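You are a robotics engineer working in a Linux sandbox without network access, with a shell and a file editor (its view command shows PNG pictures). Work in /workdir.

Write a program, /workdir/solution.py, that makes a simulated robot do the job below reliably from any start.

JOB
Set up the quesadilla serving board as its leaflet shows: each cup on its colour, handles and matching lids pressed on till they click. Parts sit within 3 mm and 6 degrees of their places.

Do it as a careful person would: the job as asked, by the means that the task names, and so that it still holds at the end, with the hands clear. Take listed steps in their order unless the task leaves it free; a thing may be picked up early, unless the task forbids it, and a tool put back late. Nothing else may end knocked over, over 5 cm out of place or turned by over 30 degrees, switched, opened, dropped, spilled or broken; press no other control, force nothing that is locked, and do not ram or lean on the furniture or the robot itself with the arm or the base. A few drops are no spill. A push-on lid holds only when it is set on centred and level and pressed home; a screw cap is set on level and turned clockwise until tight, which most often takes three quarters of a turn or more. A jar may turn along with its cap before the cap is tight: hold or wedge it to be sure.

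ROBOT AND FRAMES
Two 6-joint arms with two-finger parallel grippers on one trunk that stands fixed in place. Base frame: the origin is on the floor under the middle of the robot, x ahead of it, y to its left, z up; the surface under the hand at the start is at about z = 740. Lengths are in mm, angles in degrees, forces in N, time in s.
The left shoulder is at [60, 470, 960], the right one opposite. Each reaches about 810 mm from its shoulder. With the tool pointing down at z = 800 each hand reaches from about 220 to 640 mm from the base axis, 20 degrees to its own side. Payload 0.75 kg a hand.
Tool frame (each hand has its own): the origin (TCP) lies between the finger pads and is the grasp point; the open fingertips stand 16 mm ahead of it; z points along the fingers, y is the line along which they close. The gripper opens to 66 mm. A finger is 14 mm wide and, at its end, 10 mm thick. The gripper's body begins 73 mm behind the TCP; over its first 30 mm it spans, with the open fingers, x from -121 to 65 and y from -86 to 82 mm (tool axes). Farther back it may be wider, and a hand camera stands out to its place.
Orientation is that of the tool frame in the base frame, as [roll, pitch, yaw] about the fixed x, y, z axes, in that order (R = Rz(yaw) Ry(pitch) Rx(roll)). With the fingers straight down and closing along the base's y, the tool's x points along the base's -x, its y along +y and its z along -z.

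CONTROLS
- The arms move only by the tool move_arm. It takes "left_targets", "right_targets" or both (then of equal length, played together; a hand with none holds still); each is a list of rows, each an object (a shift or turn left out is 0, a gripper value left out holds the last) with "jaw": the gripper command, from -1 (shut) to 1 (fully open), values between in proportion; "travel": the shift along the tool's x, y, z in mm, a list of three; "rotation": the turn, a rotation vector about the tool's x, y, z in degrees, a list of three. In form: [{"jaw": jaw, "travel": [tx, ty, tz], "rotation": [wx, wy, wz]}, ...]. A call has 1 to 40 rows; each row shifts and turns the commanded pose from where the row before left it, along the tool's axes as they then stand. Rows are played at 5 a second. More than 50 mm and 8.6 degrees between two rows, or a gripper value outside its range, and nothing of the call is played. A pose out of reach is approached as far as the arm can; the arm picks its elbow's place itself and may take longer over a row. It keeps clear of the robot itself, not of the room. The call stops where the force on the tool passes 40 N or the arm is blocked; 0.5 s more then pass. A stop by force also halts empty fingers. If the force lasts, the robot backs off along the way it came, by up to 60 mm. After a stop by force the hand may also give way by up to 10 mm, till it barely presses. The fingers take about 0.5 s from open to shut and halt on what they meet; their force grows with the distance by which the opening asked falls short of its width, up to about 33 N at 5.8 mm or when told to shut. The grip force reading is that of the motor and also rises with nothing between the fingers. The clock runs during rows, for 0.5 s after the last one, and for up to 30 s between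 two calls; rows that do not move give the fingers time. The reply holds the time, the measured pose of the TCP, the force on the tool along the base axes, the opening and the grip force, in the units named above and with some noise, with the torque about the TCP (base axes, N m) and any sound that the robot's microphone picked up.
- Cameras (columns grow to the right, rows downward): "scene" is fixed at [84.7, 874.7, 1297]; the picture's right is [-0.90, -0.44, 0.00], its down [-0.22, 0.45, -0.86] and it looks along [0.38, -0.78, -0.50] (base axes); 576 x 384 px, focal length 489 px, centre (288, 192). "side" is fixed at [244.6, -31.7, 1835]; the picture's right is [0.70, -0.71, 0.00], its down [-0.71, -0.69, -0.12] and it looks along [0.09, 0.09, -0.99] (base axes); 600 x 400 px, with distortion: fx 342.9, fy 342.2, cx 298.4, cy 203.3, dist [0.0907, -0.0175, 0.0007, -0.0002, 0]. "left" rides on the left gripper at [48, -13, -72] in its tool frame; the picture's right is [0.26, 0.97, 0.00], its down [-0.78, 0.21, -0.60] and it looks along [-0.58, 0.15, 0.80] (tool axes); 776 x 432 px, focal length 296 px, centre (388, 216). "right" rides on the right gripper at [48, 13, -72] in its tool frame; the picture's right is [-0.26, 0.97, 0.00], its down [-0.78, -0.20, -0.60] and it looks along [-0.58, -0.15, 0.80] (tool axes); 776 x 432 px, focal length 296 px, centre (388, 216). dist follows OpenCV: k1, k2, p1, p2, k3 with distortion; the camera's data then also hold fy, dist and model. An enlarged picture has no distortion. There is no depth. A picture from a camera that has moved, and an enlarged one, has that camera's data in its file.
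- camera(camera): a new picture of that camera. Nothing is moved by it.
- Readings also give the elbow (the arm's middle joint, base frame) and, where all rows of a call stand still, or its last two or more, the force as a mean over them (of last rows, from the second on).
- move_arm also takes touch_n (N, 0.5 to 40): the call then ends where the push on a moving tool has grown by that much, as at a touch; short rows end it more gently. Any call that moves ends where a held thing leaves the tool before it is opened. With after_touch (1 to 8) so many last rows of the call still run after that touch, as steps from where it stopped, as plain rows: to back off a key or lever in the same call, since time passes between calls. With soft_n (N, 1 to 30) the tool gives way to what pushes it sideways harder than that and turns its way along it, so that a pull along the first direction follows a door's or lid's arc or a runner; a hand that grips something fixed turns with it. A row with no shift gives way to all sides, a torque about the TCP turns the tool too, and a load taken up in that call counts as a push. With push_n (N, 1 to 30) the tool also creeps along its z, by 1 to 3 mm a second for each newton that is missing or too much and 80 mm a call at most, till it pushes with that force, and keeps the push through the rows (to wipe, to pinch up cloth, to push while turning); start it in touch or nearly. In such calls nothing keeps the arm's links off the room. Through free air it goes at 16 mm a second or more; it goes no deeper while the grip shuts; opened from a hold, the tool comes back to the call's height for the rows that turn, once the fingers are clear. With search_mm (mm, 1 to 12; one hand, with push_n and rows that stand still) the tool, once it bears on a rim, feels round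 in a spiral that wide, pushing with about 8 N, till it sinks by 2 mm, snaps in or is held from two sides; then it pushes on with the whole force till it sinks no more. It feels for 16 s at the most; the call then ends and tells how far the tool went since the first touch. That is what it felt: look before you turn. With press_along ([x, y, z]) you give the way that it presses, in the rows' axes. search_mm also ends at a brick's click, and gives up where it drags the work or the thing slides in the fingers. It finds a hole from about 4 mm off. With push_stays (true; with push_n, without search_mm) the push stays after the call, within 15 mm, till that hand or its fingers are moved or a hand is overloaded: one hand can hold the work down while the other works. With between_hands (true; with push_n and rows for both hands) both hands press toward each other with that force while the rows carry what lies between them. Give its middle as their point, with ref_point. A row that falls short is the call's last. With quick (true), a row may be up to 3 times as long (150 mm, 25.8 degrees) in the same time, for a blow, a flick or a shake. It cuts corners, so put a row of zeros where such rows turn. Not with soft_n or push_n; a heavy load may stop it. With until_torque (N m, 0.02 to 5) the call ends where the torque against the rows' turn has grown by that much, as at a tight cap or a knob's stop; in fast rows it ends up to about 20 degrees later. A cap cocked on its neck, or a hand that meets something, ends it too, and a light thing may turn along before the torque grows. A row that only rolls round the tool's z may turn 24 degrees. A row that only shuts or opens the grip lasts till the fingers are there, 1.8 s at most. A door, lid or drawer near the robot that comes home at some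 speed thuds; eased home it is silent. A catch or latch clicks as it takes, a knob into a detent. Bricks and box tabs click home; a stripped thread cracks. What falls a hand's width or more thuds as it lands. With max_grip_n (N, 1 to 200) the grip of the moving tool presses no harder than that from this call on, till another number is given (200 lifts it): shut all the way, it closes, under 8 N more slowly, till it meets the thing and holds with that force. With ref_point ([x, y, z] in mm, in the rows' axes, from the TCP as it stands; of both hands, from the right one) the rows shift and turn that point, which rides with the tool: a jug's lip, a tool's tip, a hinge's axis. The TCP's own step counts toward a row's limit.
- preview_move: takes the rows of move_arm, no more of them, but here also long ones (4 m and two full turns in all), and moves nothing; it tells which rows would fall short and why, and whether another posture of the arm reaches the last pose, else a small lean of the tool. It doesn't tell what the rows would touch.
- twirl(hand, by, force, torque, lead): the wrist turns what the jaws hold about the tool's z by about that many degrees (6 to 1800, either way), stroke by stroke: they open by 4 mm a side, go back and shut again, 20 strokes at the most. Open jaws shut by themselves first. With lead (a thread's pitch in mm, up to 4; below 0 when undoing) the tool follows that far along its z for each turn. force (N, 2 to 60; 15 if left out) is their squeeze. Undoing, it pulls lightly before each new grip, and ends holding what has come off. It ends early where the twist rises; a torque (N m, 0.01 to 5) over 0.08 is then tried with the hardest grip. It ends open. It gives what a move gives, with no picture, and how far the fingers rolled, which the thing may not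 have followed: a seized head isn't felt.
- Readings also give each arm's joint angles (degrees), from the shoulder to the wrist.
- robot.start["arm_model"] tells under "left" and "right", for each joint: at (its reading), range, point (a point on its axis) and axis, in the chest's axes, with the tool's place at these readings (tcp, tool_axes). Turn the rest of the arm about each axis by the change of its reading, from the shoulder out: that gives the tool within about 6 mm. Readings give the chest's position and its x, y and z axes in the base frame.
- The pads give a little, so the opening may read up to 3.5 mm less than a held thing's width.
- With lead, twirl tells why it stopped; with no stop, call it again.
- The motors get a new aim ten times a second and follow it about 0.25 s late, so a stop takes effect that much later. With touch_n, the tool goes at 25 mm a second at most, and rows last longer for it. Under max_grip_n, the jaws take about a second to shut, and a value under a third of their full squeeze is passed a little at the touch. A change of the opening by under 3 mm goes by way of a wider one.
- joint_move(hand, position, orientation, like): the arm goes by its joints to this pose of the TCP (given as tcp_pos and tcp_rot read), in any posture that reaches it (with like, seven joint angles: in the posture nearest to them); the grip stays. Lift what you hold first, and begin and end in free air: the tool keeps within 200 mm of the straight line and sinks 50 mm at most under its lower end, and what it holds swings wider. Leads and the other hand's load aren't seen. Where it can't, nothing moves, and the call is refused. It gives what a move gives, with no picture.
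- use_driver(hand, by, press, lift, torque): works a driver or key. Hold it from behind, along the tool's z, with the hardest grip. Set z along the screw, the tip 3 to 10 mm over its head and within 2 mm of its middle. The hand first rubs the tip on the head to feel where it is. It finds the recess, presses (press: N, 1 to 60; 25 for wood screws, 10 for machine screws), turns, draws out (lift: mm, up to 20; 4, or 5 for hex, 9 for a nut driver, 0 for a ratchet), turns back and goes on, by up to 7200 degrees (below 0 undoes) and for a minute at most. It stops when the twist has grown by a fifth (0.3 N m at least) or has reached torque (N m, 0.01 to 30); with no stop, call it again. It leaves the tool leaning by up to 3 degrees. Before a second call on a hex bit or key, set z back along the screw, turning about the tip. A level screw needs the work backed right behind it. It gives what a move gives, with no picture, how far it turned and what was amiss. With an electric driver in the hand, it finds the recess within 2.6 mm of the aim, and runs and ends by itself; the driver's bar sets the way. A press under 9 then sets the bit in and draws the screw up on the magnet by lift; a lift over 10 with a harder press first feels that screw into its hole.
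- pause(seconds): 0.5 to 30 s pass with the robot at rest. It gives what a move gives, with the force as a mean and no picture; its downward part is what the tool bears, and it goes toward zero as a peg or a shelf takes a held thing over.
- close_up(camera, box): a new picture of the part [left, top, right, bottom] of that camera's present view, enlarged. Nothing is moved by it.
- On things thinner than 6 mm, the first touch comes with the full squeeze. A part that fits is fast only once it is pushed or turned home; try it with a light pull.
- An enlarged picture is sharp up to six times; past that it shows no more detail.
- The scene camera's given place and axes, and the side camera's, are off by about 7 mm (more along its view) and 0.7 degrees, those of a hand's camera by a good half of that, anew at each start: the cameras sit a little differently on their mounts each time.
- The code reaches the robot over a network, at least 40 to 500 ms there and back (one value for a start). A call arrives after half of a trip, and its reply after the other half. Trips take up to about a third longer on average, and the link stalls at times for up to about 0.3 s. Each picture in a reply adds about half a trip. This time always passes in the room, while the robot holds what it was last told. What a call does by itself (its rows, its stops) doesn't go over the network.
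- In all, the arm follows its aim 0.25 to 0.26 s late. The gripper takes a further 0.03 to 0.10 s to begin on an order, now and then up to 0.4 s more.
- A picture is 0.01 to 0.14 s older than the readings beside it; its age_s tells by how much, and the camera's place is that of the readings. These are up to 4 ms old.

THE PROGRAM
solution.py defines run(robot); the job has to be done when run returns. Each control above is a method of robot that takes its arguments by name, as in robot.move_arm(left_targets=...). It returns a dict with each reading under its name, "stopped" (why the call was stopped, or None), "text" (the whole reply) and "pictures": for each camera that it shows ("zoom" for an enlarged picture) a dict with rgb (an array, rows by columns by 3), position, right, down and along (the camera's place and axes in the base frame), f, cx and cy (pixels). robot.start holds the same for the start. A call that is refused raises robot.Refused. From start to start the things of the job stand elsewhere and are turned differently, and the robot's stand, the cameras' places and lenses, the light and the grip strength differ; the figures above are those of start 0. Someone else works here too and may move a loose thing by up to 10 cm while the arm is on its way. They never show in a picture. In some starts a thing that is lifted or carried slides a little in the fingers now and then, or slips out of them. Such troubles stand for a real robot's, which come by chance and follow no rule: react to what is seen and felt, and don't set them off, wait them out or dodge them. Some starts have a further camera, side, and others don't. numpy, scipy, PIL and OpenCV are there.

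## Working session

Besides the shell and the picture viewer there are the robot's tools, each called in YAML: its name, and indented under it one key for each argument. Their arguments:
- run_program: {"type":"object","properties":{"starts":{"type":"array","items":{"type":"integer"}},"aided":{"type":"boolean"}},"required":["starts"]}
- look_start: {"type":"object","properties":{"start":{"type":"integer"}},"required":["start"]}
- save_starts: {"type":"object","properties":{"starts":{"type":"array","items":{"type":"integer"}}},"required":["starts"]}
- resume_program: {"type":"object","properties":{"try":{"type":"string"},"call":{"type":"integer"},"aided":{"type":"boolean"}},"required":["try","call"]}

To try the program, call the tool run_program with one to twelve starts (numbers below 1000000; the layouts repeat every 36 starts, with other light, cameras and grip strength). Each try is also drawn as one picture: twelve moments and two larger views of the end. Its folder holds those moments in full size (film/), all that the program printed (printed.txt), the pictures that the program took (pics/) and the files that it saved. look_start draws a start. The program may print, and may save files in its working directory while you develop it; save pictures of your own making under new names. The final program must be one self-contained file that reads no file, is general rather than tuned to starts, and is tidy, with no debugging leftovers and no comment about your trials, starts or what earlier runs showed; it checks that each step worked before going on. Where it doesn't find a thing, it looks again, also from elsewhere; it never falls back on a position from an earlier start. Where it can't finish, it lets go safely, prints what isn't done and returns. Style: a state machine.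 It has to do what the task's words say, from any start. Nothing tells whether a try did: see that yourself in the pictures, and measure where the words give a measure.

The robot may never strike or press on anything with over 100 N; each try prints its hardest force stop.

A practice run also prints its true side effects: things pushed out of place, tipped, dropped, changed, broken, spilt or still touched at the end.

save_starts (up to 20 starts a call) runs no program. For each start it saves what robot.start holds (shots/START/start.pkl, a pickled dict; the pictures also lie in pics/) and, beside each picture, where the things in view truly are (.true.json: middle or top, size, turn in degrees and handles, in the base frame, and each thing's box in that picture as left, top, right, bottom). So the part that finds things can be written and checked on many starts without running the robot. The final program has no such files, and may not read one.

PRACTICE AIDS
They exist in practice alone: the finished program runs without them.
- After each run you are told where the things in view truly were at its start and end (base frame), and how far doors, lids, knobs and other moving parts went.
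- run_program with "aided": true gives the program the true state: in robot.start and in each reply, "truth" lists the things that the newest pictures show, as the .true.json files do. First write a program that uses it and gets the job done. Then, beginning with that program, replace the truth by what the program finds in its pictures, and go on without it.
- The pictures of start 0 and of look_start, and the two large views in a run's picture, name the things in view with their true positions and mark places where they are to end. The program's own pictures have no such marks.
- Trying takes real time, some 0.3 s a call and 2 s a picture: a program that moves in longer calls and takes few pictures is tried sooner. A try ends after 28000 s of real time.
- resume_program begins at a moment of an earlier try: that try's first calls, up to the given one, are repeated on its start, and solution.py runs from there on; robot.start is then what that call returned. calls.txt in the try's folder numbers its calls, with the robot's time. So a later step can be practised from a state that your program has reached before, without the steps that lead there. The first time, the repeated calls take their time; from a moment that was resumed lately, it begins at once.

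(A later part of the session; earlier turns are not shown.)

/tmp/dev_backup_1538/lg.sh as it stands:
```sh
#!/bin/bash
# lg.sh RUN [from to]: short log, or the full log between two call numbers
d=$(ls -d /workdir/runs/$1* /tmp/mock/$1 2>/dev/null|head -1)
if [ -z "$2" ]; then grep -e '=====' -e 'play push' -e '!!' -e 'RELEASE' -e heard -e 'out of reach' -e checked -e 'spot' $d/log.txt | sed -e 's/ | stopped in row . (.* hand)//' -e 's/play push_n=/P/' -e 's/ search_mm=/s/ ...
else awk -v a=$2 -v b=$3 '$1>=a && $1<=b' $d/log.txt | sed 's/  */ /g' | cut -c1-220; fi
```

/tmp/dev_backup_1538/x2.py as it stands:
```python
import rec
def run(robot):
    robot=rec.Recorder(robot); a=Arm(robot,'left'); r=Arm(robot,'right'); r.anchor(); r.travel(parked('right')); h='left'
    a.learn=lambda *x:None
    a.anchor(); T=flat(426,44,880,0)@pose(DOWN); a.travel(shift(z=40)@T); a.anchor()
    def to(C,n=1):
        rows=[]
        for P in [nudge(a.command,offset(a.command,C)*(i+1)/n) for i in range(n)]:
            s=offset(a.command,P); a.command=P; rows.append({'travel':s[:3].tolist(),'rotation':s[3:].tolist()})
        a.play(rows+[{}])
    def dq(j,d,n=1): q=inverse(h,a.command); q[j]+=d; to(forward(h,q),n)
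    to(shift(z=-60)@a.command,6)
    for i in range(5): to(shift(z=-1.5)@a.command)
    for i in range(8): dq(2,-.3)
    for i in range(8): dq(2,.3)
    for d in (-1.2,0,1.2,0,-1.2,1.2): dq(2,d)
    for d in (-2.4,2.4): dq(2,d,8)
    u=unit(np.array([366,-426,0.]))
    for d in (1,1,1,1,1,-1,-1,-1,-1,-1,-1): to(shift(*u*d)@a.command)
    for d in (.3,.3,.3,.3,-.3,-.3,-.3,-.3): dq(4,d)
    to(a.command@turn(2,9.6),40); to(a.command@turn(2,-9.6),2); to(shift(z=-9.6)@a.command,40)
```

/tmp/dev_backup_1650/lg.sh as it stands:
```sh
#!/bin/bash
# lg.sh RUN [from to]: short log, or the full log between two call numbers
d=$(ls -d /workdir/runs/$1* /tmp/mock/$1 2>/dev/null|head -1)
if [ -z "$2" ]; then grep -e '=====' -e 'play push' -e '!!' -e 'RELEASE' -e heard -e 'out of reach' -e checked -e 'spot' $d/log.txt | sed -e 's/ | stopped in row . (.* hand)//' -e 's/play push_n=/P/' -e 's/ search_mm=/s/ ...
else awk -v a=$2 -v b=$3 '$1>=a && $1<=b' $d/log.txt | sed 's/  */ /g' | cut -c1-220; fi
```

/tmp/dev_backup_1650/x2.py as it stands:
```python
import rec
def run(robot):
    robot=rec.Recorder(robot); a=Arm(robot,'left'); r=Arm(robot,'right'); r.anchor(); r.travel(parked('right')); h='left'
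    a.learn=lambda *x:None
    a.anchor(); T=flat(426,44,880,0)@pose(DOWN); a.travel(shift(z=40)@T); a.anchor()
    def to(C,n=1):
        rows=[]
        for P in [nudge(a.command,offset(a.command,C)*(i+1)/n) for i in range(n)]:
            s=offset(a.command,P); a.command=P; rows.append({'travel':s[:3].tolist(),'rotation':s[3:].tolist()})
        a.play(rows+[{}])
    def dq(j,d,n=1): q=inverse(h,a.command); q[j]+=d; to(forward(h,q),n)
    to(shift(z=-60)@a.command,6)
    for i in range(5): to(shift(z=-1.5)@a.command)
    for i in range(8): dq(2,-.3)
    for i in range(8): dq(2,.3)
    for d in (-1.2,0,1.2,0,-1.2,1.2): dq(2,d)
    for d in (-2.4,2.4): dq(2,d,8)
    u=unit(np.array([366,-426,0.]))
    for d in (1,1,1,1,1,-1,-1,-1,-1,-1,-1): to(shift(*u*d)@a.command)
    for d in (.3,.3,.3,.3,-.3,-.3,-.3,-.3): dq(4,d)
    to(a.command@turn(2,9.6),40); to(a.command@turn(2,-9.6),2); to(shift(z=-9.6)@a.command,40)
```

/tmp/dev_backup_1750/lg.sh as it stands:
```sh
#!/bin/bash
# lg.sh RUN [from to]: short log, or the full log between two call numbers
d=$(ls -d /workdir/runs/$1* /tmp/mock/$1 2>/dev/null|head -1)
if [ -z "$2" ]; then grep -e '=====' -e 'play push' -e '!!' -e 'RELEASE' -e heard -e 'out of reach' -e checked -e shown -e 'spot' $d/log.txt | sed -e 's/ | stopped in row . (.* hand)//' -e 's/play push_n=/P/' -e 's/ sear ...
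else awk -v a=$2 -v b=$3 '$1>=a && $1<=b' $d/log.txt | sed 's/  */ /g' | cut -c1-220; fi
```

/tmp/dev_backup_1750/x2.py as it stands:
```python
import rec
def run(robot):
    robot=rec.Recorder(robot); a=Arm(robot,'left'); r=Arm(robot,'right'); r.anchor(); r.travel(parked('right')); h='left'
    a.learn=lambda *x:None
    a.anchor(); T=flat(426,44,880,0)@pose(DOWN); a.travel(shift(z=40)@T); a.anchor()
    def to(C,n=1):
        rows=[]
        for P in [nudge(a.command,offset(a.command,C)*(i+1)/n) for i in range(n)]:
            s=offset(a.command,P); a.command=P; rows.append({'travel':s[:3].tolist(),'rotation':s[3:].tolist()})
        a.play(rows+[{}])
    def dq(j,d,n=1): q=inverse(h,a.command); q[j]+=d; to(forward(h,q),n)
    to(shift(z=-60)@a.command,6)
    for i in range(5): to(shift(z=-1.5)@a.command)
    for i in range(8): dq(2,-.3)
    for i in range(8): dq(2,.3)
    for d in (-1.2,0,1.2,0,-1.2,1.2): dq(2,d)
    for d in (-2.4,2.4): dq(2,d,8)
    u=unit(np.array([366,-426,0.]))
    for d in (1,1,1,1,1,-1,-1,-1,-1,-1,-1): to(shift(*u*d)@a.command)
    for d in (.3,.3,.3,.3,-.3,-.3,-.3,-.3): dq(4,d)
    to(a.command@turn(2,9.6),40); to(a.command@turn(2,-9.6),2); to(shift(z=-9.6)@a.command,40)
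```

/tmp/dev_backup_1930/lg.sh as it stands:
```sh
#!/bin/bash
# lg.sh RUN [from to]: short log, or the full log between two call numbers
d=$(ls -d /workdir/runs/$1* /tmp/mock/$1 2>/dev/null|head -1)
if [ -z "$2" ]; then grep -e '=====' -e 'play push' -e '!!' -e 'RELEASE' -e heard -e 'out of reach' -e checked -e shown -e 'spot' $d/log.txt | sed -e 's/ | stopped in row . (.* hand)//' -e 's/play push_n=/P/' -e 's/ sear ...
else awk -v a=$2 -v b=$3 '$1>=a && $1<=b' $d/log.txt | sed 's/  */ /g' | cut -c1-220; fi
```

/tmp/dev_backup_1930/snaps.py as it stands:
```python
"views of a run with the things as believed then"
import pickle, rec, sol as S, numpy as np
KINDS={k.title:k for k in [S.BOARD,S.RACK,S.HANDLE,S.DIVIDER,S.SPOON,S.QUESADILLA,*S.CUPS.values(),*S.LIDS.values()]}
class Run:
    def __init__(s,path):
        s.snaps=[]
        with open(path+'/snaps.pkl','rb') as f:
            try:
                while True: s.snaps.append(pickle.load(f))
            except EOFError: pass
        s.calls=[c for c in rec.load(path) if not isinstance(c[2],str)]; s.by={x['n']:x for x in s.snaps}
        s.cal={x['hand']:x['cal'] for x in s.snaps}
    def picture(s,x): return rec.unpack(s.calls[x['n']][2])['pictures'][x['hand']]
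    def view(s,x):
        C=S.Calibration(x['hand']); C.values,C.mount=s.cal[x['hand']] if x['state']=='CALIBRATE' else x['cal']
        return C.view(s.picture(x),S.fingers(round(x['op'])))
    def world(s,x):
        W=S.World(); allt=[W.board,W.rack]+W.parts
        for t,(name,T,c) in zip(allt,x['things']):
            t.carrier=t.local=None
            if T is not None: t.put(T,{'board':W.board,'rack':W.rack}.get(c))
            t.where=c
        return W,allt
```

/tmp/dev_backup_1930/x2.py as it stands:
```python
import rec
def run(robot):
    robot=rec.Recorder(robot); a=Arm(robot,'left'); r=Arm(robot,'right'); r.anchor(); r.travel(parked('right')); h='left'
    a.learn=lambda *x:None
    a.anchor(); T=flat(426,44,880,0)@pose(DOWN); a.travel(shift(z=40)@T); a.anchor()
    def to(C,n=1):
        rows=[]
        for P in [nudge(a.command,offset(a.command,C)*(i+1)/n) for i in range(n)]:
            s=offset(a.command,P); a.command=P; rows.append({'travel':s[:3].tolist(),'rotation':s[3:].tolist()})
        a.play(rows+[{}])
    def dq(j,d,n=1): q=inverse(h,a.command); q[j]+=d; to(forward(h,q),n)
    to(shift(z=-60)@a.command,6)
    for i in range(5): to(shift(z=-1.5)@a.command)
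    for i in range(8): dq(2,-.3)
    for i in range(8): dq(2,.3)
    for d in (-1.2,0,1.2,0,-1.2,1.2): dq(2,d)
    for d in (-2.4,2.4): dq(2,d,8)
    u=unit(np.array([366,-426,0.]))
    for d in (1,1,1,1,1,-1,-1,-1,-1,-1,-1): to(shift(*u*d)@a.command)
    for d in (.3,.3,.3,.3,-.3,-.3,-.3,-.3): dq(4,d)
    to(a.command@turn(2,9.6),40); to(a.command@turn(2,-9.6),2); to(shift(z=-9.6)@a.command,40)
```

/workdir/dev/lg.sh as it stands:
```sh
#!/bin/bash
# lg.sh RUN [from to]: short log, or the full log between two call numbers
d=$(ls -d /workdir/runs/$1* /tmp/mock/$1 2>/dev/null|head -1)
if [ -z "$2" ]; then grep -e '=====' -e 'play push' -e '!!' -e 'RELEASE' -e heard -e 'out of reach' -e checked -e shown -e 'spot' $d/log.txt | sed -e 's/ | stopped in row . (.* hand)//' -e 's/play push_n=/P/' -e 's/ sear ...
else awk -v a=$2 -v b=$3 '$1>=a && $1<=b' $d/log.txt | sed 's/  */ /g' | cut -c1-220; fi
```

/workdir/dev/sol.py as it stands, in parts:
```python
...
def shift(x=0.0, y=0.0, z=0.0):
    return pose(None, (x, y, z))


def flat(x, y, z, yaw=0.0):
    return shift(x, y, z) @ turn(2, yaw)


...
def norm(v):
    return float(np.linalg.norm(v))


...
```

run_program:
  starts: [72,73,74,75,76,77,78,79]
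  aided: true

```text
start 72: the program ran to its end; ended at 1461 s after 754 calls; force stops 0; side effects: none; picture: runs/025_start72/film.png
truly, at the start (base frame, mm): serving board middle [411.0, 115.0, 757.0], turned -90.0 degrees; divider middle [377.0, 463.0, 769.0], turned -87.0 degrees; divider middle [379.0, 434.0, 769.0], turned -87.0 degrees; divider middle [380.0, 404.0, 769.0], turned -87.0 degrees; divider middle [382.0, 374.0, 769.0], turned -87.0 degrees; divider middle [384.0, 344.0, 769.0], turned -87.0 degrees; dip spoon middle [298.0, 449.0, 786.0], turned -87.0 degrees; dip spoon middle [301.0, 399.0, 786.0], turned -87.0 degrees; dip spoon middle [303.0, 349.0, 786.0], turned -87.0 degrees; toasted quesadilla middle [582.0, 441.0, 770.0], turned -100.0 degrees; toasted quesadilla middle [576.0, 408.0, 770.0], turned -100.0 degrees; toasted quesadilla middle [569.0, 374.0, 770.0], turned -100.0 degrees; toasted quesadilla middle [632.0, 104.0, 766.0], turned 169.0 degrees; salsa cup middle [529.0, -165.0, 757.0], turned -138.0 degrees; sour cream cup middle [424.0, -180.0, 757.0], turned 140.0 degrees; guacamole cup middle [301.0, -278.0, 757.0], turned 14.0 degrees
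truly, at the end (base frame, mm): serving board middle [410.0, 116.0, 757.0], turned -90.0 degrees; divider middle [411.0, 200.0, 775.0], turned -90.0 degrees; divider middle [410.0, 228.0, 775.0], turned -90.0 degrees; divider middle [410.0, 171.0, 775.0], turned -90.0 degrees; divider middle [410.0, 141.0, 775.0], turned -90.0 degrees; divider middle [411.0, 112.0, 775.0], turned -90.0 degrees; dip spoon middle [474.0, 11.0, 790.0], turned -90.0 degrees; dip spoon middle [348.0, 11.0, 790.0], turned -90.0 degrees; dip spoon middle [410.0, 12.0, 790.0], turned -90.0 degrees; toasted quesadilla middle [411.0, 156.0, 790.0], turned -90.0 degrees; toasted quesadilla middle [412.0, 185.0, 790.0], turned -90.0 degrees; toasted quesadilla middle [410.0, 128.0, 790.0], turned -91.0 degrees; toasted quesadilla middle [410.0, 214.0, 790.0], turned -91.0 degrees; salsa cup middle [348.0, 64.0, 772.0], turned -108.0 degrees; sour cream cup middle [411.0, 64.0, 772.0], turned 80.0 degrees; guacamole cup middle [474.0, 62.0, 772.0], turned -76.0 degrees
188 INSERT: the divider does not go down into its place
241 INSERT: the divider does not go down into its place
754 754 calls 1187

start 73: the program ran to its end; ended at 1833 s after 1032 calls; force stops 0; side effects: none; picture: runs/025_start73/film.png
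truly, at the start (base frame, mm): serving board middle [389.0, -75.0, 757.0], turned -86.0 degrees; divider middle [367.0, 263.0, 769.0], turned -83.0 degrees; divider middle [371.0, 233.0, 769.0], turned -83.0 degrees; divider middle [374.0, 204.0, 769.0], turned -83.0 degrees; divider middle [378.0, 174.0, 769.0], turned -83.0 degrees; divider middle [381.0, 144.0, 769.0], turned -83.0 degrees; dip spoon middle [289.0, 244.0, 786.0], turned -83.0 degrees; dip spoon middle [295.0, 194.0, 786.0], turned -83.0 degrees; dip spoon middle [301.0, 144.0, 786.0], turned -83.0 degrees; toasted quesadilla middle [465.0, 224.0, 766.0], turned 0.0 degrees; toasted quesadilla middle [591.0, 87.0, 766.0], turned 87.0 degrees; toasted quesadilla middle [556.0, 182.0, 770.0], turned -93.0 degrees; toasted quesadilla middle [554.0, 148.0, 770.0], turned -93.0 degrees; salsa cup middle [466.0, -403.0, 757.0], turned -32.0 degrees; sour cream cup middle [591.0, -103.0, 757.0], turned 26.0 degrees; guacamole cup middle [453.0, -311.0, 757.0], turned -36.0 degrees
truly, at the end (base frame, mm): serving board middle [389.0, -75.0, 757.0], turned -86.0 degrees; divider middle [390.0, -79.0, 775.0], turned -86.0 degrees; divider middle [387.0, -51.0, 775.0], turned 94.0 degrees; divider middle [385.0, -22.0, 775.0], turned 94.0 degrees; divider middle [383.0, 7.0, 775.0], turned -86.0 degrees; divider middle [381.0, 36.0, 775.0], turned -86.0 degrees; dip spoon middle [397.0, -180.0, 790.0], turned -87.0 degrees; dip spoon middle [335.0, -185.0, 790.0], turned -87.0 degrees; dip spoon middle [460.0, -176.0, 790.0], turned -86.0 degrees; toasted quesadilla middle [387.0, -65.0, 790.0], turned -85.0 degrees; toasted quesadilla middle [382.0, 21.0, 790.0], turned 95.0 degrees; toasted quesadilla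 middle [385.0, -36.0, 790.0], turned -86.0 degrees; toasted quesadilla middle [384.0, -8.0, 790.0], turned -86.0 degrees; salsa cup middle [331.0, -133.0, 772.0], turned 4.0 degrees; sour cream cup middle [394.0, -129.0, 772.0], turned 136.0 degrees; guacamole cup middle [457.0, -124.0, 772.0], turned -17.0 degrees
72 INSERT: the handle did not click
95 INSERT: the handle did not click
120 INSERT: the handle did not click
255 INSERT: the divider does not go down into its place
404 ALIGN: the red cup seems to have moved in the fingers
620 INSERT: the spoon seems to have moved in the fingers
972 GRASP: the hand does not get to the quesadilla
1032 1032 calls 1495

start 74: the program ran to its end; ended at 1543 s after 893 calls; force stops 0; side effects: none; picture: runs/025_start74/film.png
truly, at the start (base frame, mm): serving board middle [381.0, -93.0, 757.0], turned -88.0 degrees; divider middle [381.0, 258.0, 769.0], turned -81.0 degrees; divider middle [385.0, 229.0, 769.0], turned -81.0 degrees; divider middle [390.0, 199.0, 769.0], turned -81.0 degrees; divider middle [395.0, 169.0, 769.0], turned -81.0 degrees; divider middle [399.0, 140.0, 769.0], turned -81.0 degrees; dip spoon middle [303.0, 236.0, 786.0], turned -81.0 degrees; dip spoon middle [311.0, 187.0, 786.0], turned -81.0 degrees; dip spoon middle [319.0, 137.0, 786.0], turned -81.0 degrees; toasted quesadilla middle [586.0, 220.0, 770.0], turned -93.0 degrees; toasted quesadilla middle [528.0, -11.0, 766.0], turned 1.0 degrees; toasted quesadilla middle [496.0, 162.0, 766.0], turned 4.0 degrees; toasted quesadilla middle [581.0, 118.0, 770.0], turned -93.0 degrees; salsa cup middle [420.0, -402.0, 757.0], turned 147.0 degrees; sour cream cup middle [699.0, -348.0, 757.0], turned 46.0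 degrees; guacamole cup middle [501.0, -520.0, 757.0], turned 111.0 degrees
truly, at the end (base frame, mm): serving board middle [381.0, -92.0, 757.0], turned -88.0 degrees; divider middle [382.0, -97.0, 775.0], turned 92.0 degrees; divider middle [381.0, -68.0, 775.0], turned 92.0 degrees; divider middle [380.0, -39.0, 775.0], turned 92.0 degrees; divider middle [380.0, -9.0, 775.0], turned -89.0 degrees; divider middle [378.0, 19.0, 775.0], turned -88.0 degrees; dip spoon middle [385.0, -197.0, 790.0], turned -89.0 degrees; dip spoon middle [322.0, -200.0, 790.0], turned -89.0 degrees; dip spoon middle [447.0, -195.0, 790.0], turned -89.0 degrees; toasted quesadilla middle [380.0, -53.0, 790.0], turned 92.0 degrees; toasted quesadilla middle [378.0, 5.0, 790.0], turned -88.0 degrees; toasted quesadilla middle [381.0, -81.0, 790.0], turned -88.0 degrees; toasted quesadilla middle [379.0, -24.0, 790.0], turned -89.0 degrees; salsa cup middle [320.0, -147.0, 772.0], turned -174.0 degrees; sour cream cup middle [384.0, -146.0, 772.0], turned -148.0 degrees; guacamole cup middle [447.0, -144.0, 772.0], turned 141.0 degrees
273 APPROACH: the red cup is not where it was
376 INSERT: the red lid did not click
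730 ALIGN: the quesadilla seems to have moved in the fingers
893 893 calls 1262

start 75: the program ran to its end; ended at 1813 s after 1002 calls; force stops 0; side effects: none; picture: runs/025_start75/film.png
truly, at the start (base frame, mm): serving board middle [395.0, -80.0, 757.0], turned -90.0 degrees; divider middle [392.0, 251.0, 769.0], turned -87.0 degrees; divider middle [394.0, 221.0, 769.0], turned -87.0 degrees; divider middle [396.0, 191.0, 769.0], turned -87.0 degrees; divider middle [397.0, 161.0, 769.0], turned -87.0 degrees; divider middle [399.0, 131.0, 769.0], turned -87.0 degrees; dip spoon middle [313.0, 236.0, 786.0], turned -87.0 degrees; dip spoon middle [316.0, 186.0, 786.0], turned -87.0 degrees; dip spoon middle [319.0, 137.0, 786.0], turned -87.0 degrees; toasted quesadilla middle [570.0, -40.0, 766.0], turned -28.0 degrees; toasted quesadilla middle [663.0, 225.0, 766.0], turned -140.0 degrees; toasted quesadilla middle [515.0, 173.0, 770.0], turned -95.0 degrees; toasted quesadilla middle [587.0, 61.0, 766.0], turned -61.0 degrees; salsa cup middle [459.0, -341.0, 757.0], turned 106.0 degrees; sour cream cup middle [595.0, -171.0, 757.0], turned -111.0 degrees; guacamole cup middle [305.0, -281.0, 757.0], turned -7.0 degrees
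truly, at the end (base frame, mm): serving board middle [394.0, -82.0, 757.0], turned -90.0 degrees; divider middle [394.0, -86.0, 775.0], turned -90.0 degrees; divider middle [394.0, -57.0, 775.0], turned 90.0 degrees; divider middle [393.0, -28.0, 775.0], turned 91.0 degrees; divider middle [394.0, 0.0, 775.0], turned -90.0 degrees; divider middle [393.0, 30.0, 775.0], turned -90.0 degrees; dip spoon middle [394.0, -187.0, 790.0], turned -90.0 degrees; dip spoon middle [331.0, -187.0, 790.0], turned -91.0 degrees; dip spoon middle [457.0, -186.0, 790.0], turned -90.0 degrees; toasted quesadilla middle [392.0, -14.0, 790.0], turned -89.0 degrees; toasted quesadilla middle [393.0, 16.0, 790.0], turned -90.0 degrees; toasted quesadilla middle [394.0, -71.0, 790.0], turned 91.0 degrees; toasted quesadilla middle [393.0, -43.0, 790.0], turned 91.0 degrees; salsa cup middle [332.0, -136.0, 772.0], turned 136.0 degrees; sour cream cup middle [395.0, -136.0, 772.0], turned -93.0 degrees; guacamole cup middle [457.0, -135.0, 772.0], turned -22.0 degrees
301 APPROACH: the white cup is not where it was
534 INSERT: the spoon seems to have moved in the fingers
926 ALIGN: the quesadilla seems to have moved in the fingers
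1002 1002 calls 1423

start 76: the program ran to its end; ended at 1421 s after 797 calls; force stops 0; side effects: none; picture: runs/025_start76/film.png
truly, at the start (base frame, mm): serving board middle [386.0, 115.0, 757.0], turned -92.0 degrees; divider middle [382.0, 452.0, 769.0], turned -97.0 degrees; divider middle [378.0, 423.0, 769.0], turned -97.0 degrees; divider middle [375.0, 393.0, 769.0], turned -97.0 degrees; divider middle [371.0, 363.0, 769.0], turned -97.0 degrees; divider middle [367.0, 333.0, 769.0], turned -97.0 degrees; dip spoon middle [302.0, 453.0, 786.0], turned -97.0 degrees; dip spoon middle [295.0, 403.0, 786.0], turned -97.0 degrees; dip spoon middle [289.0, 353.0, 786.0], turned -97.0 degrees; toasted quesadilla middle [523.0, 439.0, 770.0], turned -88.0 degrees; toasted quesadilla middle [696.0, 416.0, 766.0], turned 111.0 degrees; toasted quesadilla middle [531.0, 234.0, 766.0], turned 179.0 degrees; toasted quesadilla middle [656.0, 228.0, 766.0], turned -7.0 degrees; salsa cup middle [569.0, 66.0, 757.0], turned 132.0 degrees; sour cream cup middle [418.0, -124.0, 757.0], turned 50.0 degrees; guacamole cup middle [295.0, -120.0, 757.0], turned 125.0 degrees
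truly, at the end (base frame, mm): serving board middle [387.0, 115.0, 757.0], turned -92.0 degrees; divider middle [390.0, 198.0, 775.0], turned -92.0 degrees; divider middle [391.0, 227.0, 775.0], turned -92.0 degrees; divider middle [389.0, 169.0, 775.0], turned -92.0 degrees; divider middle [388.0, 139.0, 775.0], turned -92.0 degrees; divider middle [387.0, 111.0, 775.0], turned -92.0 degrees; dip spoon middle [320.0, 12.0, 790.0], turned 87.0 degrees; dip spoon middle [446.0, 8.0, 790.0], turned -92.0 degrees; dip spoon middle [383.0, 10.0, 790.0], turned -91.0 degrees; toasted quesadilla middle [386.0, 126.0, 790.0], turned -92.0 degrees; toasted quesadilla middle [390.0, 183.0, 790.0], turned -92.0 degrees; toasted quesadilla middle [387.0, 154.0, 790.0], turned -92.0 degrees; toasted quesadilla middle [390.0, 212.0, 790.0], turned -92.0 degrees; salsa cup middle [322.0, 64.0, 772.0], turned 159.0 degrees; sour cream cup middle [385.0, 62.0, 772.0], turned 102.0 degrees; guacamole cup middle [448.0, 58.0, 772.0], turned 104.0 degrees
189 INSERT: the divider does not go down into its place
267 INSERT: the divider does not go down into its place
365 ALIGN: the right arm did not get there: stopped in row 8 (right hand): the held thing left the tool; the commanded pose is now the measured one
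502 INSERT: the spoon does not go down into its place
628 GRASP: the left arm did not get there: stopped in row 6 (left hand): the held thing left the tool; the commanded pose is now the measured one
797 797 calls 1173

start 77: the program ran to its end; ended at 1481 s after 713 calls; force stops 0; side effects: none; picture: runs/025_start77/film.png
truly, at the start (base frame, mm): serving board middle [398.0, 77.0, 757.0], turned -89.0 degrees; divider middle [425.0, 416.0, 769.0], turned -86.0 degrees; divider middle [427.0, 386.0, 769.0], turned -86.0 degrees; divider middle [430.0, 356.0, 769.0], turned -86.0 degrees; divider middle [432.0, 326.0, 769.0], turned -86.0 degrees; divider middle [434.0, 296.0, 769.0], turned -86.0 degrees; dip spoon middle [346.0, 400.0, 786.0], turned -86.0 degrees; dip spoon middle [350.0, 350.0, 786.0], turned -86.0 degrees; dip spoon middle [353.0, 300.0, 786.0], turned -86.0 degrees; toasted quesadilla middle [550.0, 386.0, 770.0], turned -90.0 degrees; toasted quesadilla middle [608.0, 196.0, 766.0], turned 35.0 degrees; toasted quesadilla middle [263.0, 160.0, 766.0], turned 3.0 degrees; toasted quesadilla middle [550.0, 284.0, 770.0], turned -90.0 degrees; salsa cup middle [414.0, -264.0, 757.0], turned 56.0 degrees; sour cream cup middle [554.0, -56.0, 757.0], turned 97.0 degrees; guacamole cup middle [350.0, -178.0, 757.0], turned 66.0 degrees
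truly, at the end (base frame, mm): serving board middle [397.0, 78.0, 757.0], turned -89.0 degrees; divider middle [396.0, 75.0, 775.0], turned -89.0 degrees; divider middle [397.0, 103.0, 775.0], turned -89.0 degrees; divider middle [397.0, 132.0, 775.0], turned -90.0 degrees; divider middle [396.0, 161.0, 775.0], turned -89.0 degrees; divider middle [396.0, 190.0, 775.0], turned -90.0 degrees; dip spoon middle [461.0, -26.0, 790.0], turned -89.0 degrees; dip spoon middle [335.0, -28.0, 790.0], turned -89.0 degrees; dip spoon middle [398.0, -26.0, 790.0], turned -88.0 degrees; toasted quesadilla middle [397.0, 90.0, 790.0], turned -89.0 degrees; toasted quesadilla middle [397.0, 175.0, 790.0], turned -89.0 degrees; toasted quesadilla middle [397.0, 147.0, 790.0], turned 90.0 degrees; toasted quesadilla middle [397.0, 119.0, 790.0], turned -90.0 degrees; salsa cup middle [333.0, 25.0, 772.0], turned 147.0 degrees; sour cream cup middle [398.0, 25.0, 772.0], turned 99.0 degrees; guacamole cup middle [460.0, 26.0, 772.0], turned -24.0 degrees
341 ALIGN: the red lid seems to have moved in the fingers
543 GRASP: the left arm did not get there: stopped in row 6 (left hand): the held thing left the tool; the commanded pose is now the measured one
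713 713 calls 1149

start 78: the program ran to its end; ended at 1451 s after 771 calls; force stops 0; side effects: none; picture: runs/025_start78/film.png
truly, at the start (base frame, mm): serving board middle [412.0, 18.0, 757.0], turned -92.0 degrees; divider middle [380.0, 356.0, 769.0], turned -89.0 degrees; divider middle [380.0, 326.0, 769.0], turned -89.0 degrees; divider middle [380.0, 296.0, 769.0], turned -89.0 degrees; divider middle [381.0, 266.0, 769.0], turned -89.0 degrees; divider middle [381.0, 236.0, 769.0], turned -89.0 degrees; dip spoon middle [300.0, 345.0, 786.0], turned -89.0 degrees; dip spoon middle [300.0, 295.0, 786.0], turned -89.0 degrees; dip spoon middle [301.0, 245.0, 786.0], turned -89.0 degrees; toasted quesadilla middle [648.0, 121.0, 766.0], turned -149.0 degrees; toasted quesadilla middle [645.0, 284.0, 770.0], turned -92.0 degrees; toasted quesadilla middle [491.0, 287.0, 766.0], turned 173.0 degrees; toasted quesadilla middle [563.0, -66.0, 766.0], turned 153.0 degrees; salsa cup middle [483.0, -227.0, 757.0], turned 77.0 degrees; sour cream cup middle [298.0, -335.0, 757.0], turned -52.0 degrees; guacamole cup middle [311.0, -206.0, 757.0], turned -152.0 degrees
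truly, at the end (base frame, mm): serving board middle [412.0, 18.0, 757.0], turned -92.0 degrees; divider middle [417.0, 130.0, 775.0], turned -92.0 degrees; divider middle [416.0, 100.0, 775.0], turned -92.0 degrees; divider middle [414.0, 42.0, 775.0], turned -92.0 degrees; divider middle [414.0, 72.0, 775.0], turned -92.0 degrees; divider middle [413.0, 14.0, 775.0], turned -92.0 degrees; dip spoon middle [470.0, -90.0, 790.0], turned -93.0 degrees; dip spoon middle [408.0, -87.0, 790.0], turned -92.0 degrees; dip spoon middle [345.0, -85.0, 790.0], turned -92.0 degrees; toasted quesadilla middle [415.0, 115.0, 790.0], turned -92.0 degrees; toasted quesadilla middle [414.0, 57.0, 790.0], turned -93.0 degrees; toasted quesadilla middle [413.0, 30.0, 790.0], turned -92.0 degrees; toasted quesadilla middle [415.0, 87.0, 790.0], turned -92.0 degrees; salsa cup middle [347.0, -32.0, 772.0], turned 105.0 degrees; sour cream cup middle [410.0, -35.0, 772.0], turned 35.0 degrees; guacamole cup middle [472.0, -38.0, 772.0], turned -79.0 degrees
771 771 calls 1160

start 79: the program ran to its end; ended at 1220 s after 717 calls; force stops 0; side effects: none; picture: runs/025_start79/film.png
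truly, at the start (base frame, mm): serving board middle [388.0, 127.0, 757.0], turned -87.0 degrees; divider middle [413.0, 448.0, 769.0], turned -93.0 degrees; divider middle [412.0, 418.0, 769.0], turned -93.0 degrees; divider middle [410.0, 388.0, 769.0], turned -93.0 degrees; divider middle [408.0, 358.0, 769.0], turned -93.0 degrees; divider middle [407.0, 328.0, 769.0], turned -93.0 degrees; dip spoon middle [333.0, 442.0, 786.0], turned -93.0 degrees; dip spoon middle [330.0, 392.0, 786.0], turned -93.0 degrees; dip spoon middle [327.0, 343.0, 786.0], turned -93.0 degrees; toasted quesadilla middle [564.0, 441.0, 770.0], turned -90.0 degrees; toasted quesadilla middle [564.0, 407.0, 770.0], turned -90.0 degrees; toasted quesadilla middle [564.0, 373.0, 770.0], turned -90.0 degrees; toasted quesadilla middle [648.0, 362.0, 766.0], turned -177.0 degrees; salsa cup middle [488.0, -141.0, 757.0], turned 32.0 degrees; sour cream cup middle [581.0, -22.0, 757.0], turned -6.0 degrees; guacamole cup middle [306.0, -132.0, 757.0], turned -131.0 degrees
truly, at the end (base frame, mm): serving board middle [385.0, 127.0, 757.0], turned -86.0 degrees; divider middle [386.0, 123.0, 775.0], turned -86.0 degrees; divider middle [384.0, 152.0, 775.0], turned -86.0 degrees; divider middle [382.0, 181.0, 775.0], turned -86.0 degrees; divider middle [380.0, 211.0, 775.0], turned -85.0 degrees; divider middle [377.0, 239.0, 775.0], turned -85.0 degrees; dip spoon middle [393.0, 23.0, 790.0], turned -85.0 degrees; dip spoon middle [331.0, 18.0, 790.0], turned -85.0 degrees; dip spoon middle [456.0, 28.0, 790.0], turned -85.0 degrees; toasted quesadilla middle [385.0, 139.0, 790.0], turned -85.0 degrees; toasted quesadilla middle [383.0, 168.0, 790.0], turned -85.0 degrees; toasted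 quesadilla middle [380.0, 197.0, 790.0], turned -86.0 degrees; toasted quesadilla middle [377.0, 225.0, 790.0], turned 95.0 degrees; salsa cup middle [327.0, 70.0, 772.0], turned 39.0 degrees; sour cream cup middle [390.0, 74.0, 772.0], turned -30.0 degrees; guacamole cup middle [452.0, 79.0, 772.0], turned -54.0 degrees
363 ALIGN: the green lid seems to have moved in the fingers
517 INSERT: the spoon does not go down into its place
717 717 calls 997
```

```bash
cd /workdir/runs/025_start76; ls . film | head -40; cd /workdir/dev; bash lg.sh 025_start76 362 385 | grep -v "^[0-9]* move"| cut -c1-150 | head -30;  bash lg.sh 025_start76 624 640 | grep -v "^[0-9]* move"| cut -c1-150|head -14; bash lg.sh 025_start77 540 556 | grep -v "^[0-9]* move"| cut -c1-150|head -14
```

```text
.:
calls.txt
dbg
film
film.png
log.txt
pics
printed.txt
rec.pkl
snaps.pkl
solution.py

film:
00_0s.png
01_40s.png
02_94s.png
03_153s.png
04_218s.png
05_340s.png
06_478s.png
07_732s.png
08_869s.png
09_1018s.png
10_1258s.png
11_1421s.png
362 play max_grip_n=20 [ 423.0 -126.6 774.2] op 51.1 grip 17.5 F [-0.8 -0.8 -0.2] 
364 -- ALIGN
365 !! ALIGN: the right arm did not get there: stopped in row 8 (right hand): the held thing left the tool; the commanded pose is now the measured one
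365 -- RECOVER
367 -- SEARCH
373 fit 142 white cup sup 0.21 seen 209 share 0.81 d [-0.8 -0.9 -1.2 9.1 5.5 0.0] at [388.9 60.0 753.7]
373 spot white cup 0.75(434,-149,0) 0.74(434,-149,0) 0.67(434,-149,0) 0.15(416,-310,0) 0.15(648,-299,0) 0.14(376,-311,0) 0.10(396,-312,0)
373 ===== white cup from [ 434.5 -149.5 739.9] to [54.0 0.0] right cost 1.2 lean 24 open 66
375 fit 143 white cup sup 0.74 seen 128 share 1.00 d [ 1.5 -0.7 -1.1 0.0 0.1 0.0] at [ 436.0 -150.3 738.9]
377 fit 144 white cup sup 0.74 seen 128 share 1.00 d [ 0.4 -0.2 -0.8 0.0 0.0 0.0] at [ 436.4 -150.5 739.2]
377 -- GRASP
383 play max_grip_n=20 [ 434.7 -150.0 774.0] op 50.6 grip 17.6 F [-1.4 -2.8 -0.3] 
385 -- ALIGN
626 play max_grip_n=15 [532.5 438.5 794.4] op 13.5 grip 13.9 F [-3.8 0.2 0.7] 
628 !! GRASP: the left arm did not get there: stopped in row 6 (left hand): the held thing left the tool; the commanded pose is now the measured one
628 -- RECOVER
632 -- SEARCH
638 fit 245 quesadilla sup 0.00 seen 0 share 0.00 d [0.0 0.0 0.0 0.0 0.0 0.0] at [392.1 124.3 764.3]
638 spot quesadilla 0.83(530,437,1) 0.57(516,436,4) 0.48(545,436,177) 0.23(738,222,121) 0.14(606,550,90) 0.13(501,661,80) 0.10(605,550,94)
638 ===== quesadilla from [530.1 437.1 741.1] to [-10.5 0.0] left cost 2.4 lean 0 open 25
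640 fit 246 quesadilla sup 0.85 seen 208 share 1.00 d [-0.1 -0.6 -0.1 0.0 0.0 0.1] at [530.0 436.5 741.9]
541 play max_grip_n=15 [550.5 390.4 794.7] op 13.0 grip 15.8 F [-5.0 0.9 -0.7] 
543 !! GRASP: the left arm did not get there: stopped in row 6 (left hand): the held thing left the tool; the commanded pose is now the measured one
543 -- RECOVER
547 -- SEARCH
553 fit 211 quesadilla sup 0.00 seen 0 share 0.00 d [0.0 0.0 0.0 0.0 0.0 0.0] at [394.6 90.6 764.6]
553 spot quesadilla 0.76(550,392,0) 0.44(537,391,3) 0.17(547,373,149) 0.11(621,506,90) 0.08(534,613,67) 0.06(543,502,105) 0.05(531,550,93)
553 ===== quesadilla from [551.0 392.1 741.5] to [-10.5 0.0] left cost 2.4 lean 0 open 25
555 fit 212 quesadilla sup 0.71 seen 208 share 1.00 d [ 1.4 -0.0 -1.5 0.0 0.0 -0.1] at [552.4 392.1 740.5]
```

View /workdir/runs/025_start76/film.png

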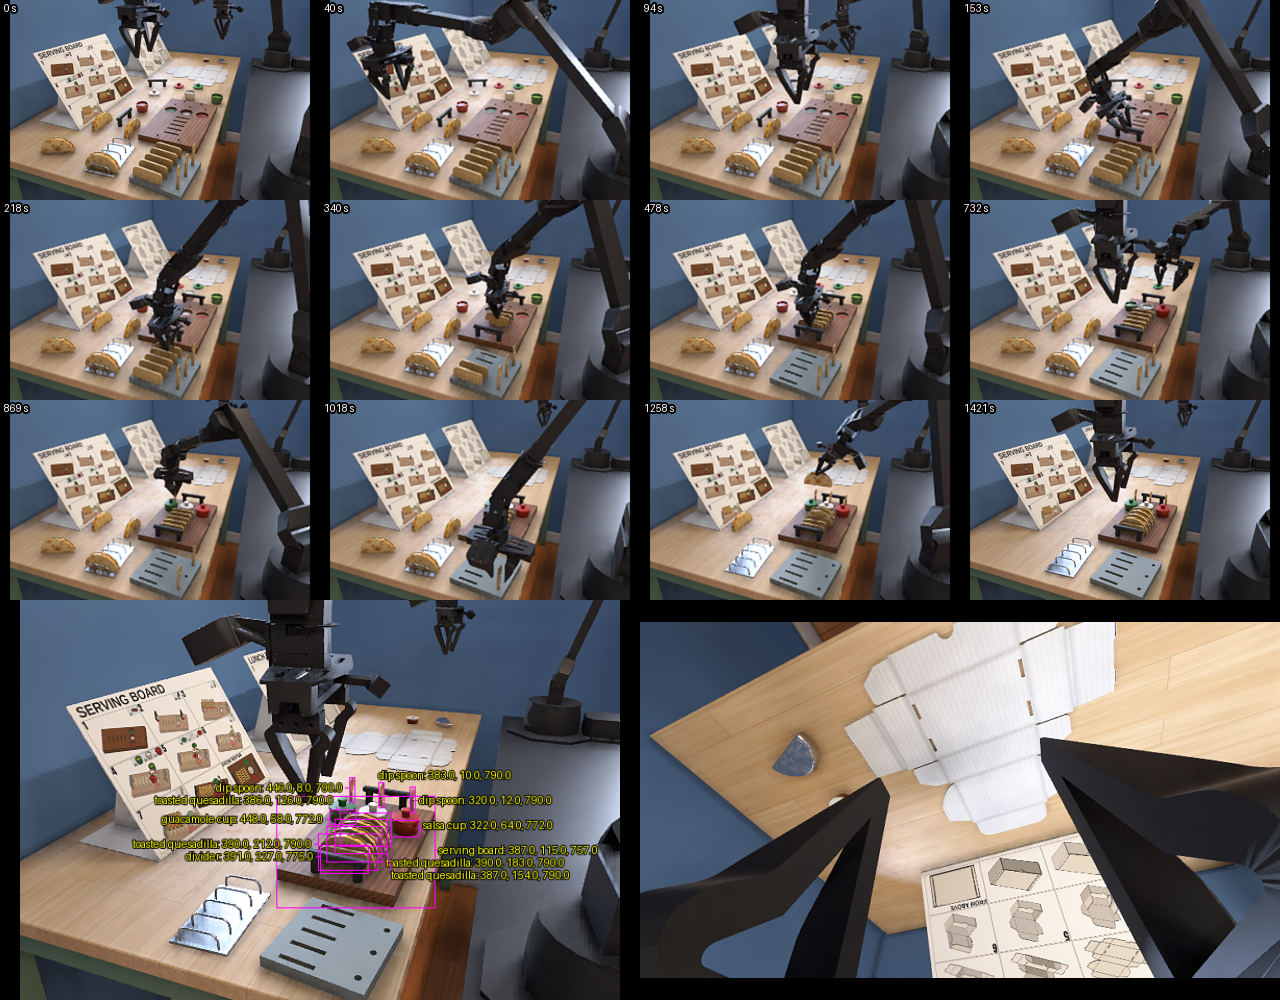

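```bash
cd /workdir/dev; cat > sc.py <<'E'
"true offsets at the end of aided runs, from the last truth that lists each thing"
import sys,glob,pickle,numpy as np,sol as S,snaps
for d in sorted(glob.glob('/workdir/runs/%s*'%sys.argv[1])):
    R=snaps.Run(d); res={}
    for x in R.snaps[-12:]:
        T=x['truth']; T=T['things'] if isinstance(T,dict) else T or []
        b=[t for t in T if 'board' in t['name']]
        if not b: continue
        B=S.flat(*b[0]['centre'][:2],764,b[0]['yaw'])
        for i,(k,L) in enumerate(sum(S.LEAFLET_STEPS,[])):
            P=B@L@S.shift(z=k.height/2); c=[t for t in T if k.name in t['name'] and S.norm(np.array(t['centre'])-P[:3,3])<12]
            if c: res[i]=(k.name,S.norm(np.array(c[0]['centre'])-P[:3,3]),c[0]['tilt'])
    print(d[-11:],len(res),{n:'%.1f/%d'%(max(v[1] for v in res.values() if v[0]==n),max(v[2] for v in res.values() if v[0]==n)) for n in dict.fromkeys(v[0] for v in res.values())})
E
python sc.py 025; python -c "
import snaps
x=snaps.Run('/workdir/runs/025_start76').snaps[-1]; print(x['truth'][:2] if isinstance(x['truth'],list) else x['truth'])" | cut -c1-700; cat x2.py
```

```text
025_start72 15 {'divider': '1.4/0', 'cup': '2.2/0', 'spoon': '1.0/0', 'quesadilla': '2.1/0'}
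025_start73 15 {'divider': '1.0/0', 'cup': '1.5/0', 'spoon': '1.8/0', 'quesadilla': '1.4/0'}
025_start74 15 {'divider': '1.9/0', 'cup': '1.2/0', 'spoon': '1.0/0', 'quesadilla': '0.6/0'}
025_start75 15 {'divider': '1.0/0', 'cup': '1.0/0', 'spoon': '1.0/0', 'quesadilla': '2.1/0'}
025_start76 15 {'divider': '1.0/0', 'cup': '1.0/0', 'spoon': '0.5/0', 'quesadilla': '1.5/0'}
025_start77 15 {'divider': '1.5/0', 'cup': '2.9/0', 'spoon': '1.3/0', 'quesadilla': '1.8/0'}
025_start78 15 {'divider': '1.5/0', 'cup': '1.8/0', 'spoon': '1.6/0', 'quesadilla': '1.6/0'}
025_start79 15 {'divider': '1.4/0', 'cup': '1.7/0', 'spoon': '1.6/0', 'quesadilla': '1.8/0'}
[{'name': 'serving board', 'centre': [387.0, 115.0, 757.0], 'size': [320.0, 200.0, 34.0], 'yaw': -92.0, 'tilt': 0, 'foot_top_z': [740.0, 774.0]}, {'name': 'divider', 'centre': [390.0, 198.0, 775.0], 'size': [6.0, 84.0, 46.0], 'yaw': -92.0, 'tilt': 0, 'foot_top_z': [752.0, 798.0]}]
import rec, devlog, random, os
def run(robot):
    robot=rec.Recorder(robot); say=devlog.hook(globals(),robot); J=Job(robot)
    rng=random.Random(os.getcwd()[-7:]); drops=collections.Counter(); st={'state':None,'pending':None}
    step=Job.step
    def stp(s,state):
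        st['state']=state; return step(s,state)
    Job.step=stp
    play=Arm.play
    def p(s,rows,**k):
        part=s.load
        if part and not k and len(rows)>8 and part.kind.name in('cup','quesadilla') and drops[part]<2 and st['state'] in (State.SHOW,State.ALIGN) and rng.random()<(0.5 if st['state'] is State.SHOW else 0.8):
            drops[part]+=1; J.goal.tries-=1; J.setbacks-=1
            i=rng.randrange(1,len(rows)-5)
            rows=[dict(r) for r in rows[:i+4]]; rows[i]['jaw']=jaw_value(s.opening+12); a=s.load.T
            play(s,rows); play(s,[{'jaw':-1},{}]); s.lose_command()
            say('DROP',part.kind.title,'row',i,'from',a[:3,3],'hand now',s.load.T[:3,3]); st['pending']=part
            return 'the held thing left the tool'
        return play(s,rows,**k)
    Arm.play=p
    search=Job.search
    def se(s):
        part=st['pending']
        if part:
            st['pending']=None; x,y=s.hints[0][:2]
            if y*SIDE[s.arm.hand]<(-110 if x<520 else -30): s.use('left' if y>0 else 'right')
            for yaw in (0,): s.peer((x,y,755),330,yaw,0)
            known=[apply(t.T,(0,0,t.kind.height/2)) for t in s.world.things() if t.kind.name==part.kind.name]+st.setdefault('old',[])
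            c=[t for t in robot.truth if part.kind.name in t['name'] and all(norm(np.array(t['centre'])-k)>9 for k in known)]
            say('FELL',c)
            if c:
                p=np.array(c[0]['centre'])
                if c[0]['tilt']>8 or p[2]>772 :
                    p2=p+[rng.uniform(-30,30),rng.uniform(-30,30),0]
                    for yaw,lean in ((0,0),(80,30),(0,35),(-80,30),(0,-25)): s.peer(p2,250,yaw,lean)
                    say('SCANNED')
                r=search(s)
                if not part.located: st['old'].append(p); s.hints=[]
                return r
        return search(s)
    Job.search=se
    Job.comb=lambda s:None
    J.run(); print(robot.n,'calls',round(robot.t))
```

```bash
cd /workdir/dev; for r in /workdir/runs/023_*; do grep -E "DROP|FELL|SCANNED" $r/log.txt | sed -e "s/{'name': //; s/'centre': //; s/'size': \[[^]]*\], //; s/'foot_top_z': //; s/\.0//g; s/hand now.*//" | grep -E "FELL|SCANNED" | awk -v r=${r: -2} '{if($2=="SCANNED") printf " SCAN@%s", $1; else printf "\n%s %s", r, substr($0,1,130)}' | grep SCAN; done; cat snaps.py
```

```text
44 269 FELL ['salsa cup', [466, -184, 757], 'yaw': 101, 'tilt': 180, [740, 774]}] SCAN@279
44 326 FELL ['sour cream cup', [510, 51, 781], 'yaw': 158, 'tilt': 0, [764, 798]}] SCAN@336
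44 361 FELL ['guacamole cup', [383, -197, 757], 'yaw': 143, 'tilt': 180, [740, 774]}] SCAN@371
44 591 FELL ['toasted quesadilla', [428, 122, 790], 'yaw': -92, 'tilt': 0, [764, 815]}] SCAN@601
44 724 FELL ['toasted quesadilla', [679, 295, 749], 'yaw': 169, 'tilt': 93, [739, 760]}] SCAN@734
45 261 FELL ['salsa cup', [433, -181, 757], 'yaw': -79, 'tilt': 180, [740, 774]}, {'name': 'sour cream cup', 'centre': [723, -178, 75 SCAN@271
45 408 FELL ['salsa cup', [451, -165, 757], 'yaw': -81, 'tilt': 180, [740, 774]}, {'name': 'guacamole cup', 'centre': [379, -141, 765 SCAN@418
45 635 FELL ['toasted quesadilla', [584, 31, 747], 'yaw': -9, 'tilt': 90, [740, 755]}, {'name': 'toasted quesadilla', 'centre': [669, SCAN@645
45 707 FELL ['toasted quesadilla', [415, 90, 790], 'yaw': -90, 'tilt': 0, [764, 815]}, {'name': 'toasted quesadilla', 'centre': [419, SCAN@717
46 827 FELL ['toasted quesadilla', [382, 25, 806], 'yaw': -91, 'tilt': 90, [798, 813]}] SCAN@837
46 861 FELL ['toasted quesadilla', [507, 137, 786], 'yaw': -89, 'tilt': 28, [739, 833]}] SCAN@871
46 895 FELL ['toasted quesadilla', [512, 135, 787], 'yaw': -89, 'tilt': 30, [739, 835]}] SCAN@905
48 339 FELL ['salsa cup', [354, -200, 781], 'yaw': 76, 'tilt': 0, [764, 798]}] SCAN@349
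48 371 FELL ['guacamole cup', [359, -238, 820], 'yaw': 82, 'tilt': 0, [803, 837]}] SCAN@381
48 426 FELL ['sour cream cup', [466, -239, 781], 'yaw': 114, 'tilt': 0, [764, 798]}] SCAN@436
49 306 FELL ['salsa cup', [542, -116, 765], 'yaw': 86, 'tilt': 81, [734, 795]}] SCAN@316
49 360 FELL ['guacamole cup', [426, -91, 789], 'yaw': -177, 'tilt': 81, [751, 826]}] SCAN@370
49 392 FELL ['sour cream cup', [416, -245, 757], 'yaw': 108, 'tilt': 180, [740, 774]}] SCAN@402
49 1064 FELL ['toasted quesadilla', [419, 89, 790], 'yaw': -90, 'tilt': 0, [764, 815]}, {'name': 'toasted quesadilla', 'centre': [664 SCAN@1074
49 1118 FELL ['toasted quesadilla', [492, 172, 788], 'yaw': -87, 'tilt': 32, [739, 838]}, {'name': 'toasted quesadilla', 'centre': [5 SCAN@1128
50 329 FELL ['salsa cup', [417, -134, 820], 'yaw': 67, 'tilt': 0, [803, 837]}, {'name': 'sour cream cup', 'centre': [526, -267, 757], SCAN@339
50 438 FELL ['sour cream cup', [421, 0, 811], 'yaw': 157, 'tilt': 39, [775, 847]}, {'name': 'guacamole cup', 'centre': [329, -126, 78 SCAN@448
50 576 FELL ['toasted quesadilla', [466, 221, 776], 'yaw': -85, 'tilt': 12, [740, 811]}, {'name': 'toasted quesadilla', 'centre': [58 SCAN@586
50 608 FELL ['toasted quesadilla', [423, 135, 790], 'yaw': -86, 'tilt': 0, [764, 815]}, {'name': 'toasted quesadilla', 'centre': [589 SCAN@618
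50 649 FELL ['toasted quesadilla', [408, 86, 790], 'yaw': -90, 'tilt': 0, [764, 816]}] SCAN@659
50 690 FELL ['toasted quesadilla', [362, 73, 785], 'yaw': -86, 'tilt': 50, [763, 808]}, {'name': 'toasted quesadilla', 'centre': [408 SCAN@700
50 753 FELL ['toasted quesadilla', [305, -16, 771], 'yaw': 15, 'tilt': 90, [764, 779]}, {'name': 'toasted quesadilla', 'centre': [408 SCAN@763
52 283 FELL ['guacamole cup', [426, -93, 781], 'yaw': 45, 'tilt': 0, [764, 798]}] SCAN@293
52 315 FELL ['salsa cup', [344, -86, 781], 'yaw': 104, 'tilt': 0, [764, 798]}] SCAN@325
"views of a run with the things as believed then"
import pickle, rec, sol as S, numpy as np
KINDS={k.title:k for k in [S.BOARD,S.RACK,S.HANDLE,S.DIVIDER,S.SPOON,S.QUESADILLA,*S.CUPS.values(),*S.LIDS.values()]}
class Run:
        s.snaps=[]
        with open(path+'/snaps.pkl','rb') as f:
            try:
                while True: s.snaps.append(pickle.load(f))
            except EOFError: pass
        s.calls=[c for c in rec.load(path) if not isinstance(c[2],str)]; s.by={x['n']:x for x in s.snaps}
        s.cal={x['hand']:x['cal'] for x in s.snaps}
    def picture(s,x): return rec.unpack(s.calls[x['n']][2])['pictures'][x['hand']]
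    def view(s,x):
        C=S.Calibration(x['hand']); C.values,C.mount=s.cal[x['hand']] if x['state']=='CALIBRATE' else x['cal']
        return C.view(s.picture(x),S.fingers(round(x['op'])))
    def world(s,x):
        W=S.World(); allt=[W.board,W.rack]+W.parts
        for t,(name,T,c) in zip(allt,x['things']):
            t.carrier=t.local=None
            if T is not None: t.put(T,{'board':W.board,'rack':W.rack}.get(c))
            t.where=c
        return W,allt
```

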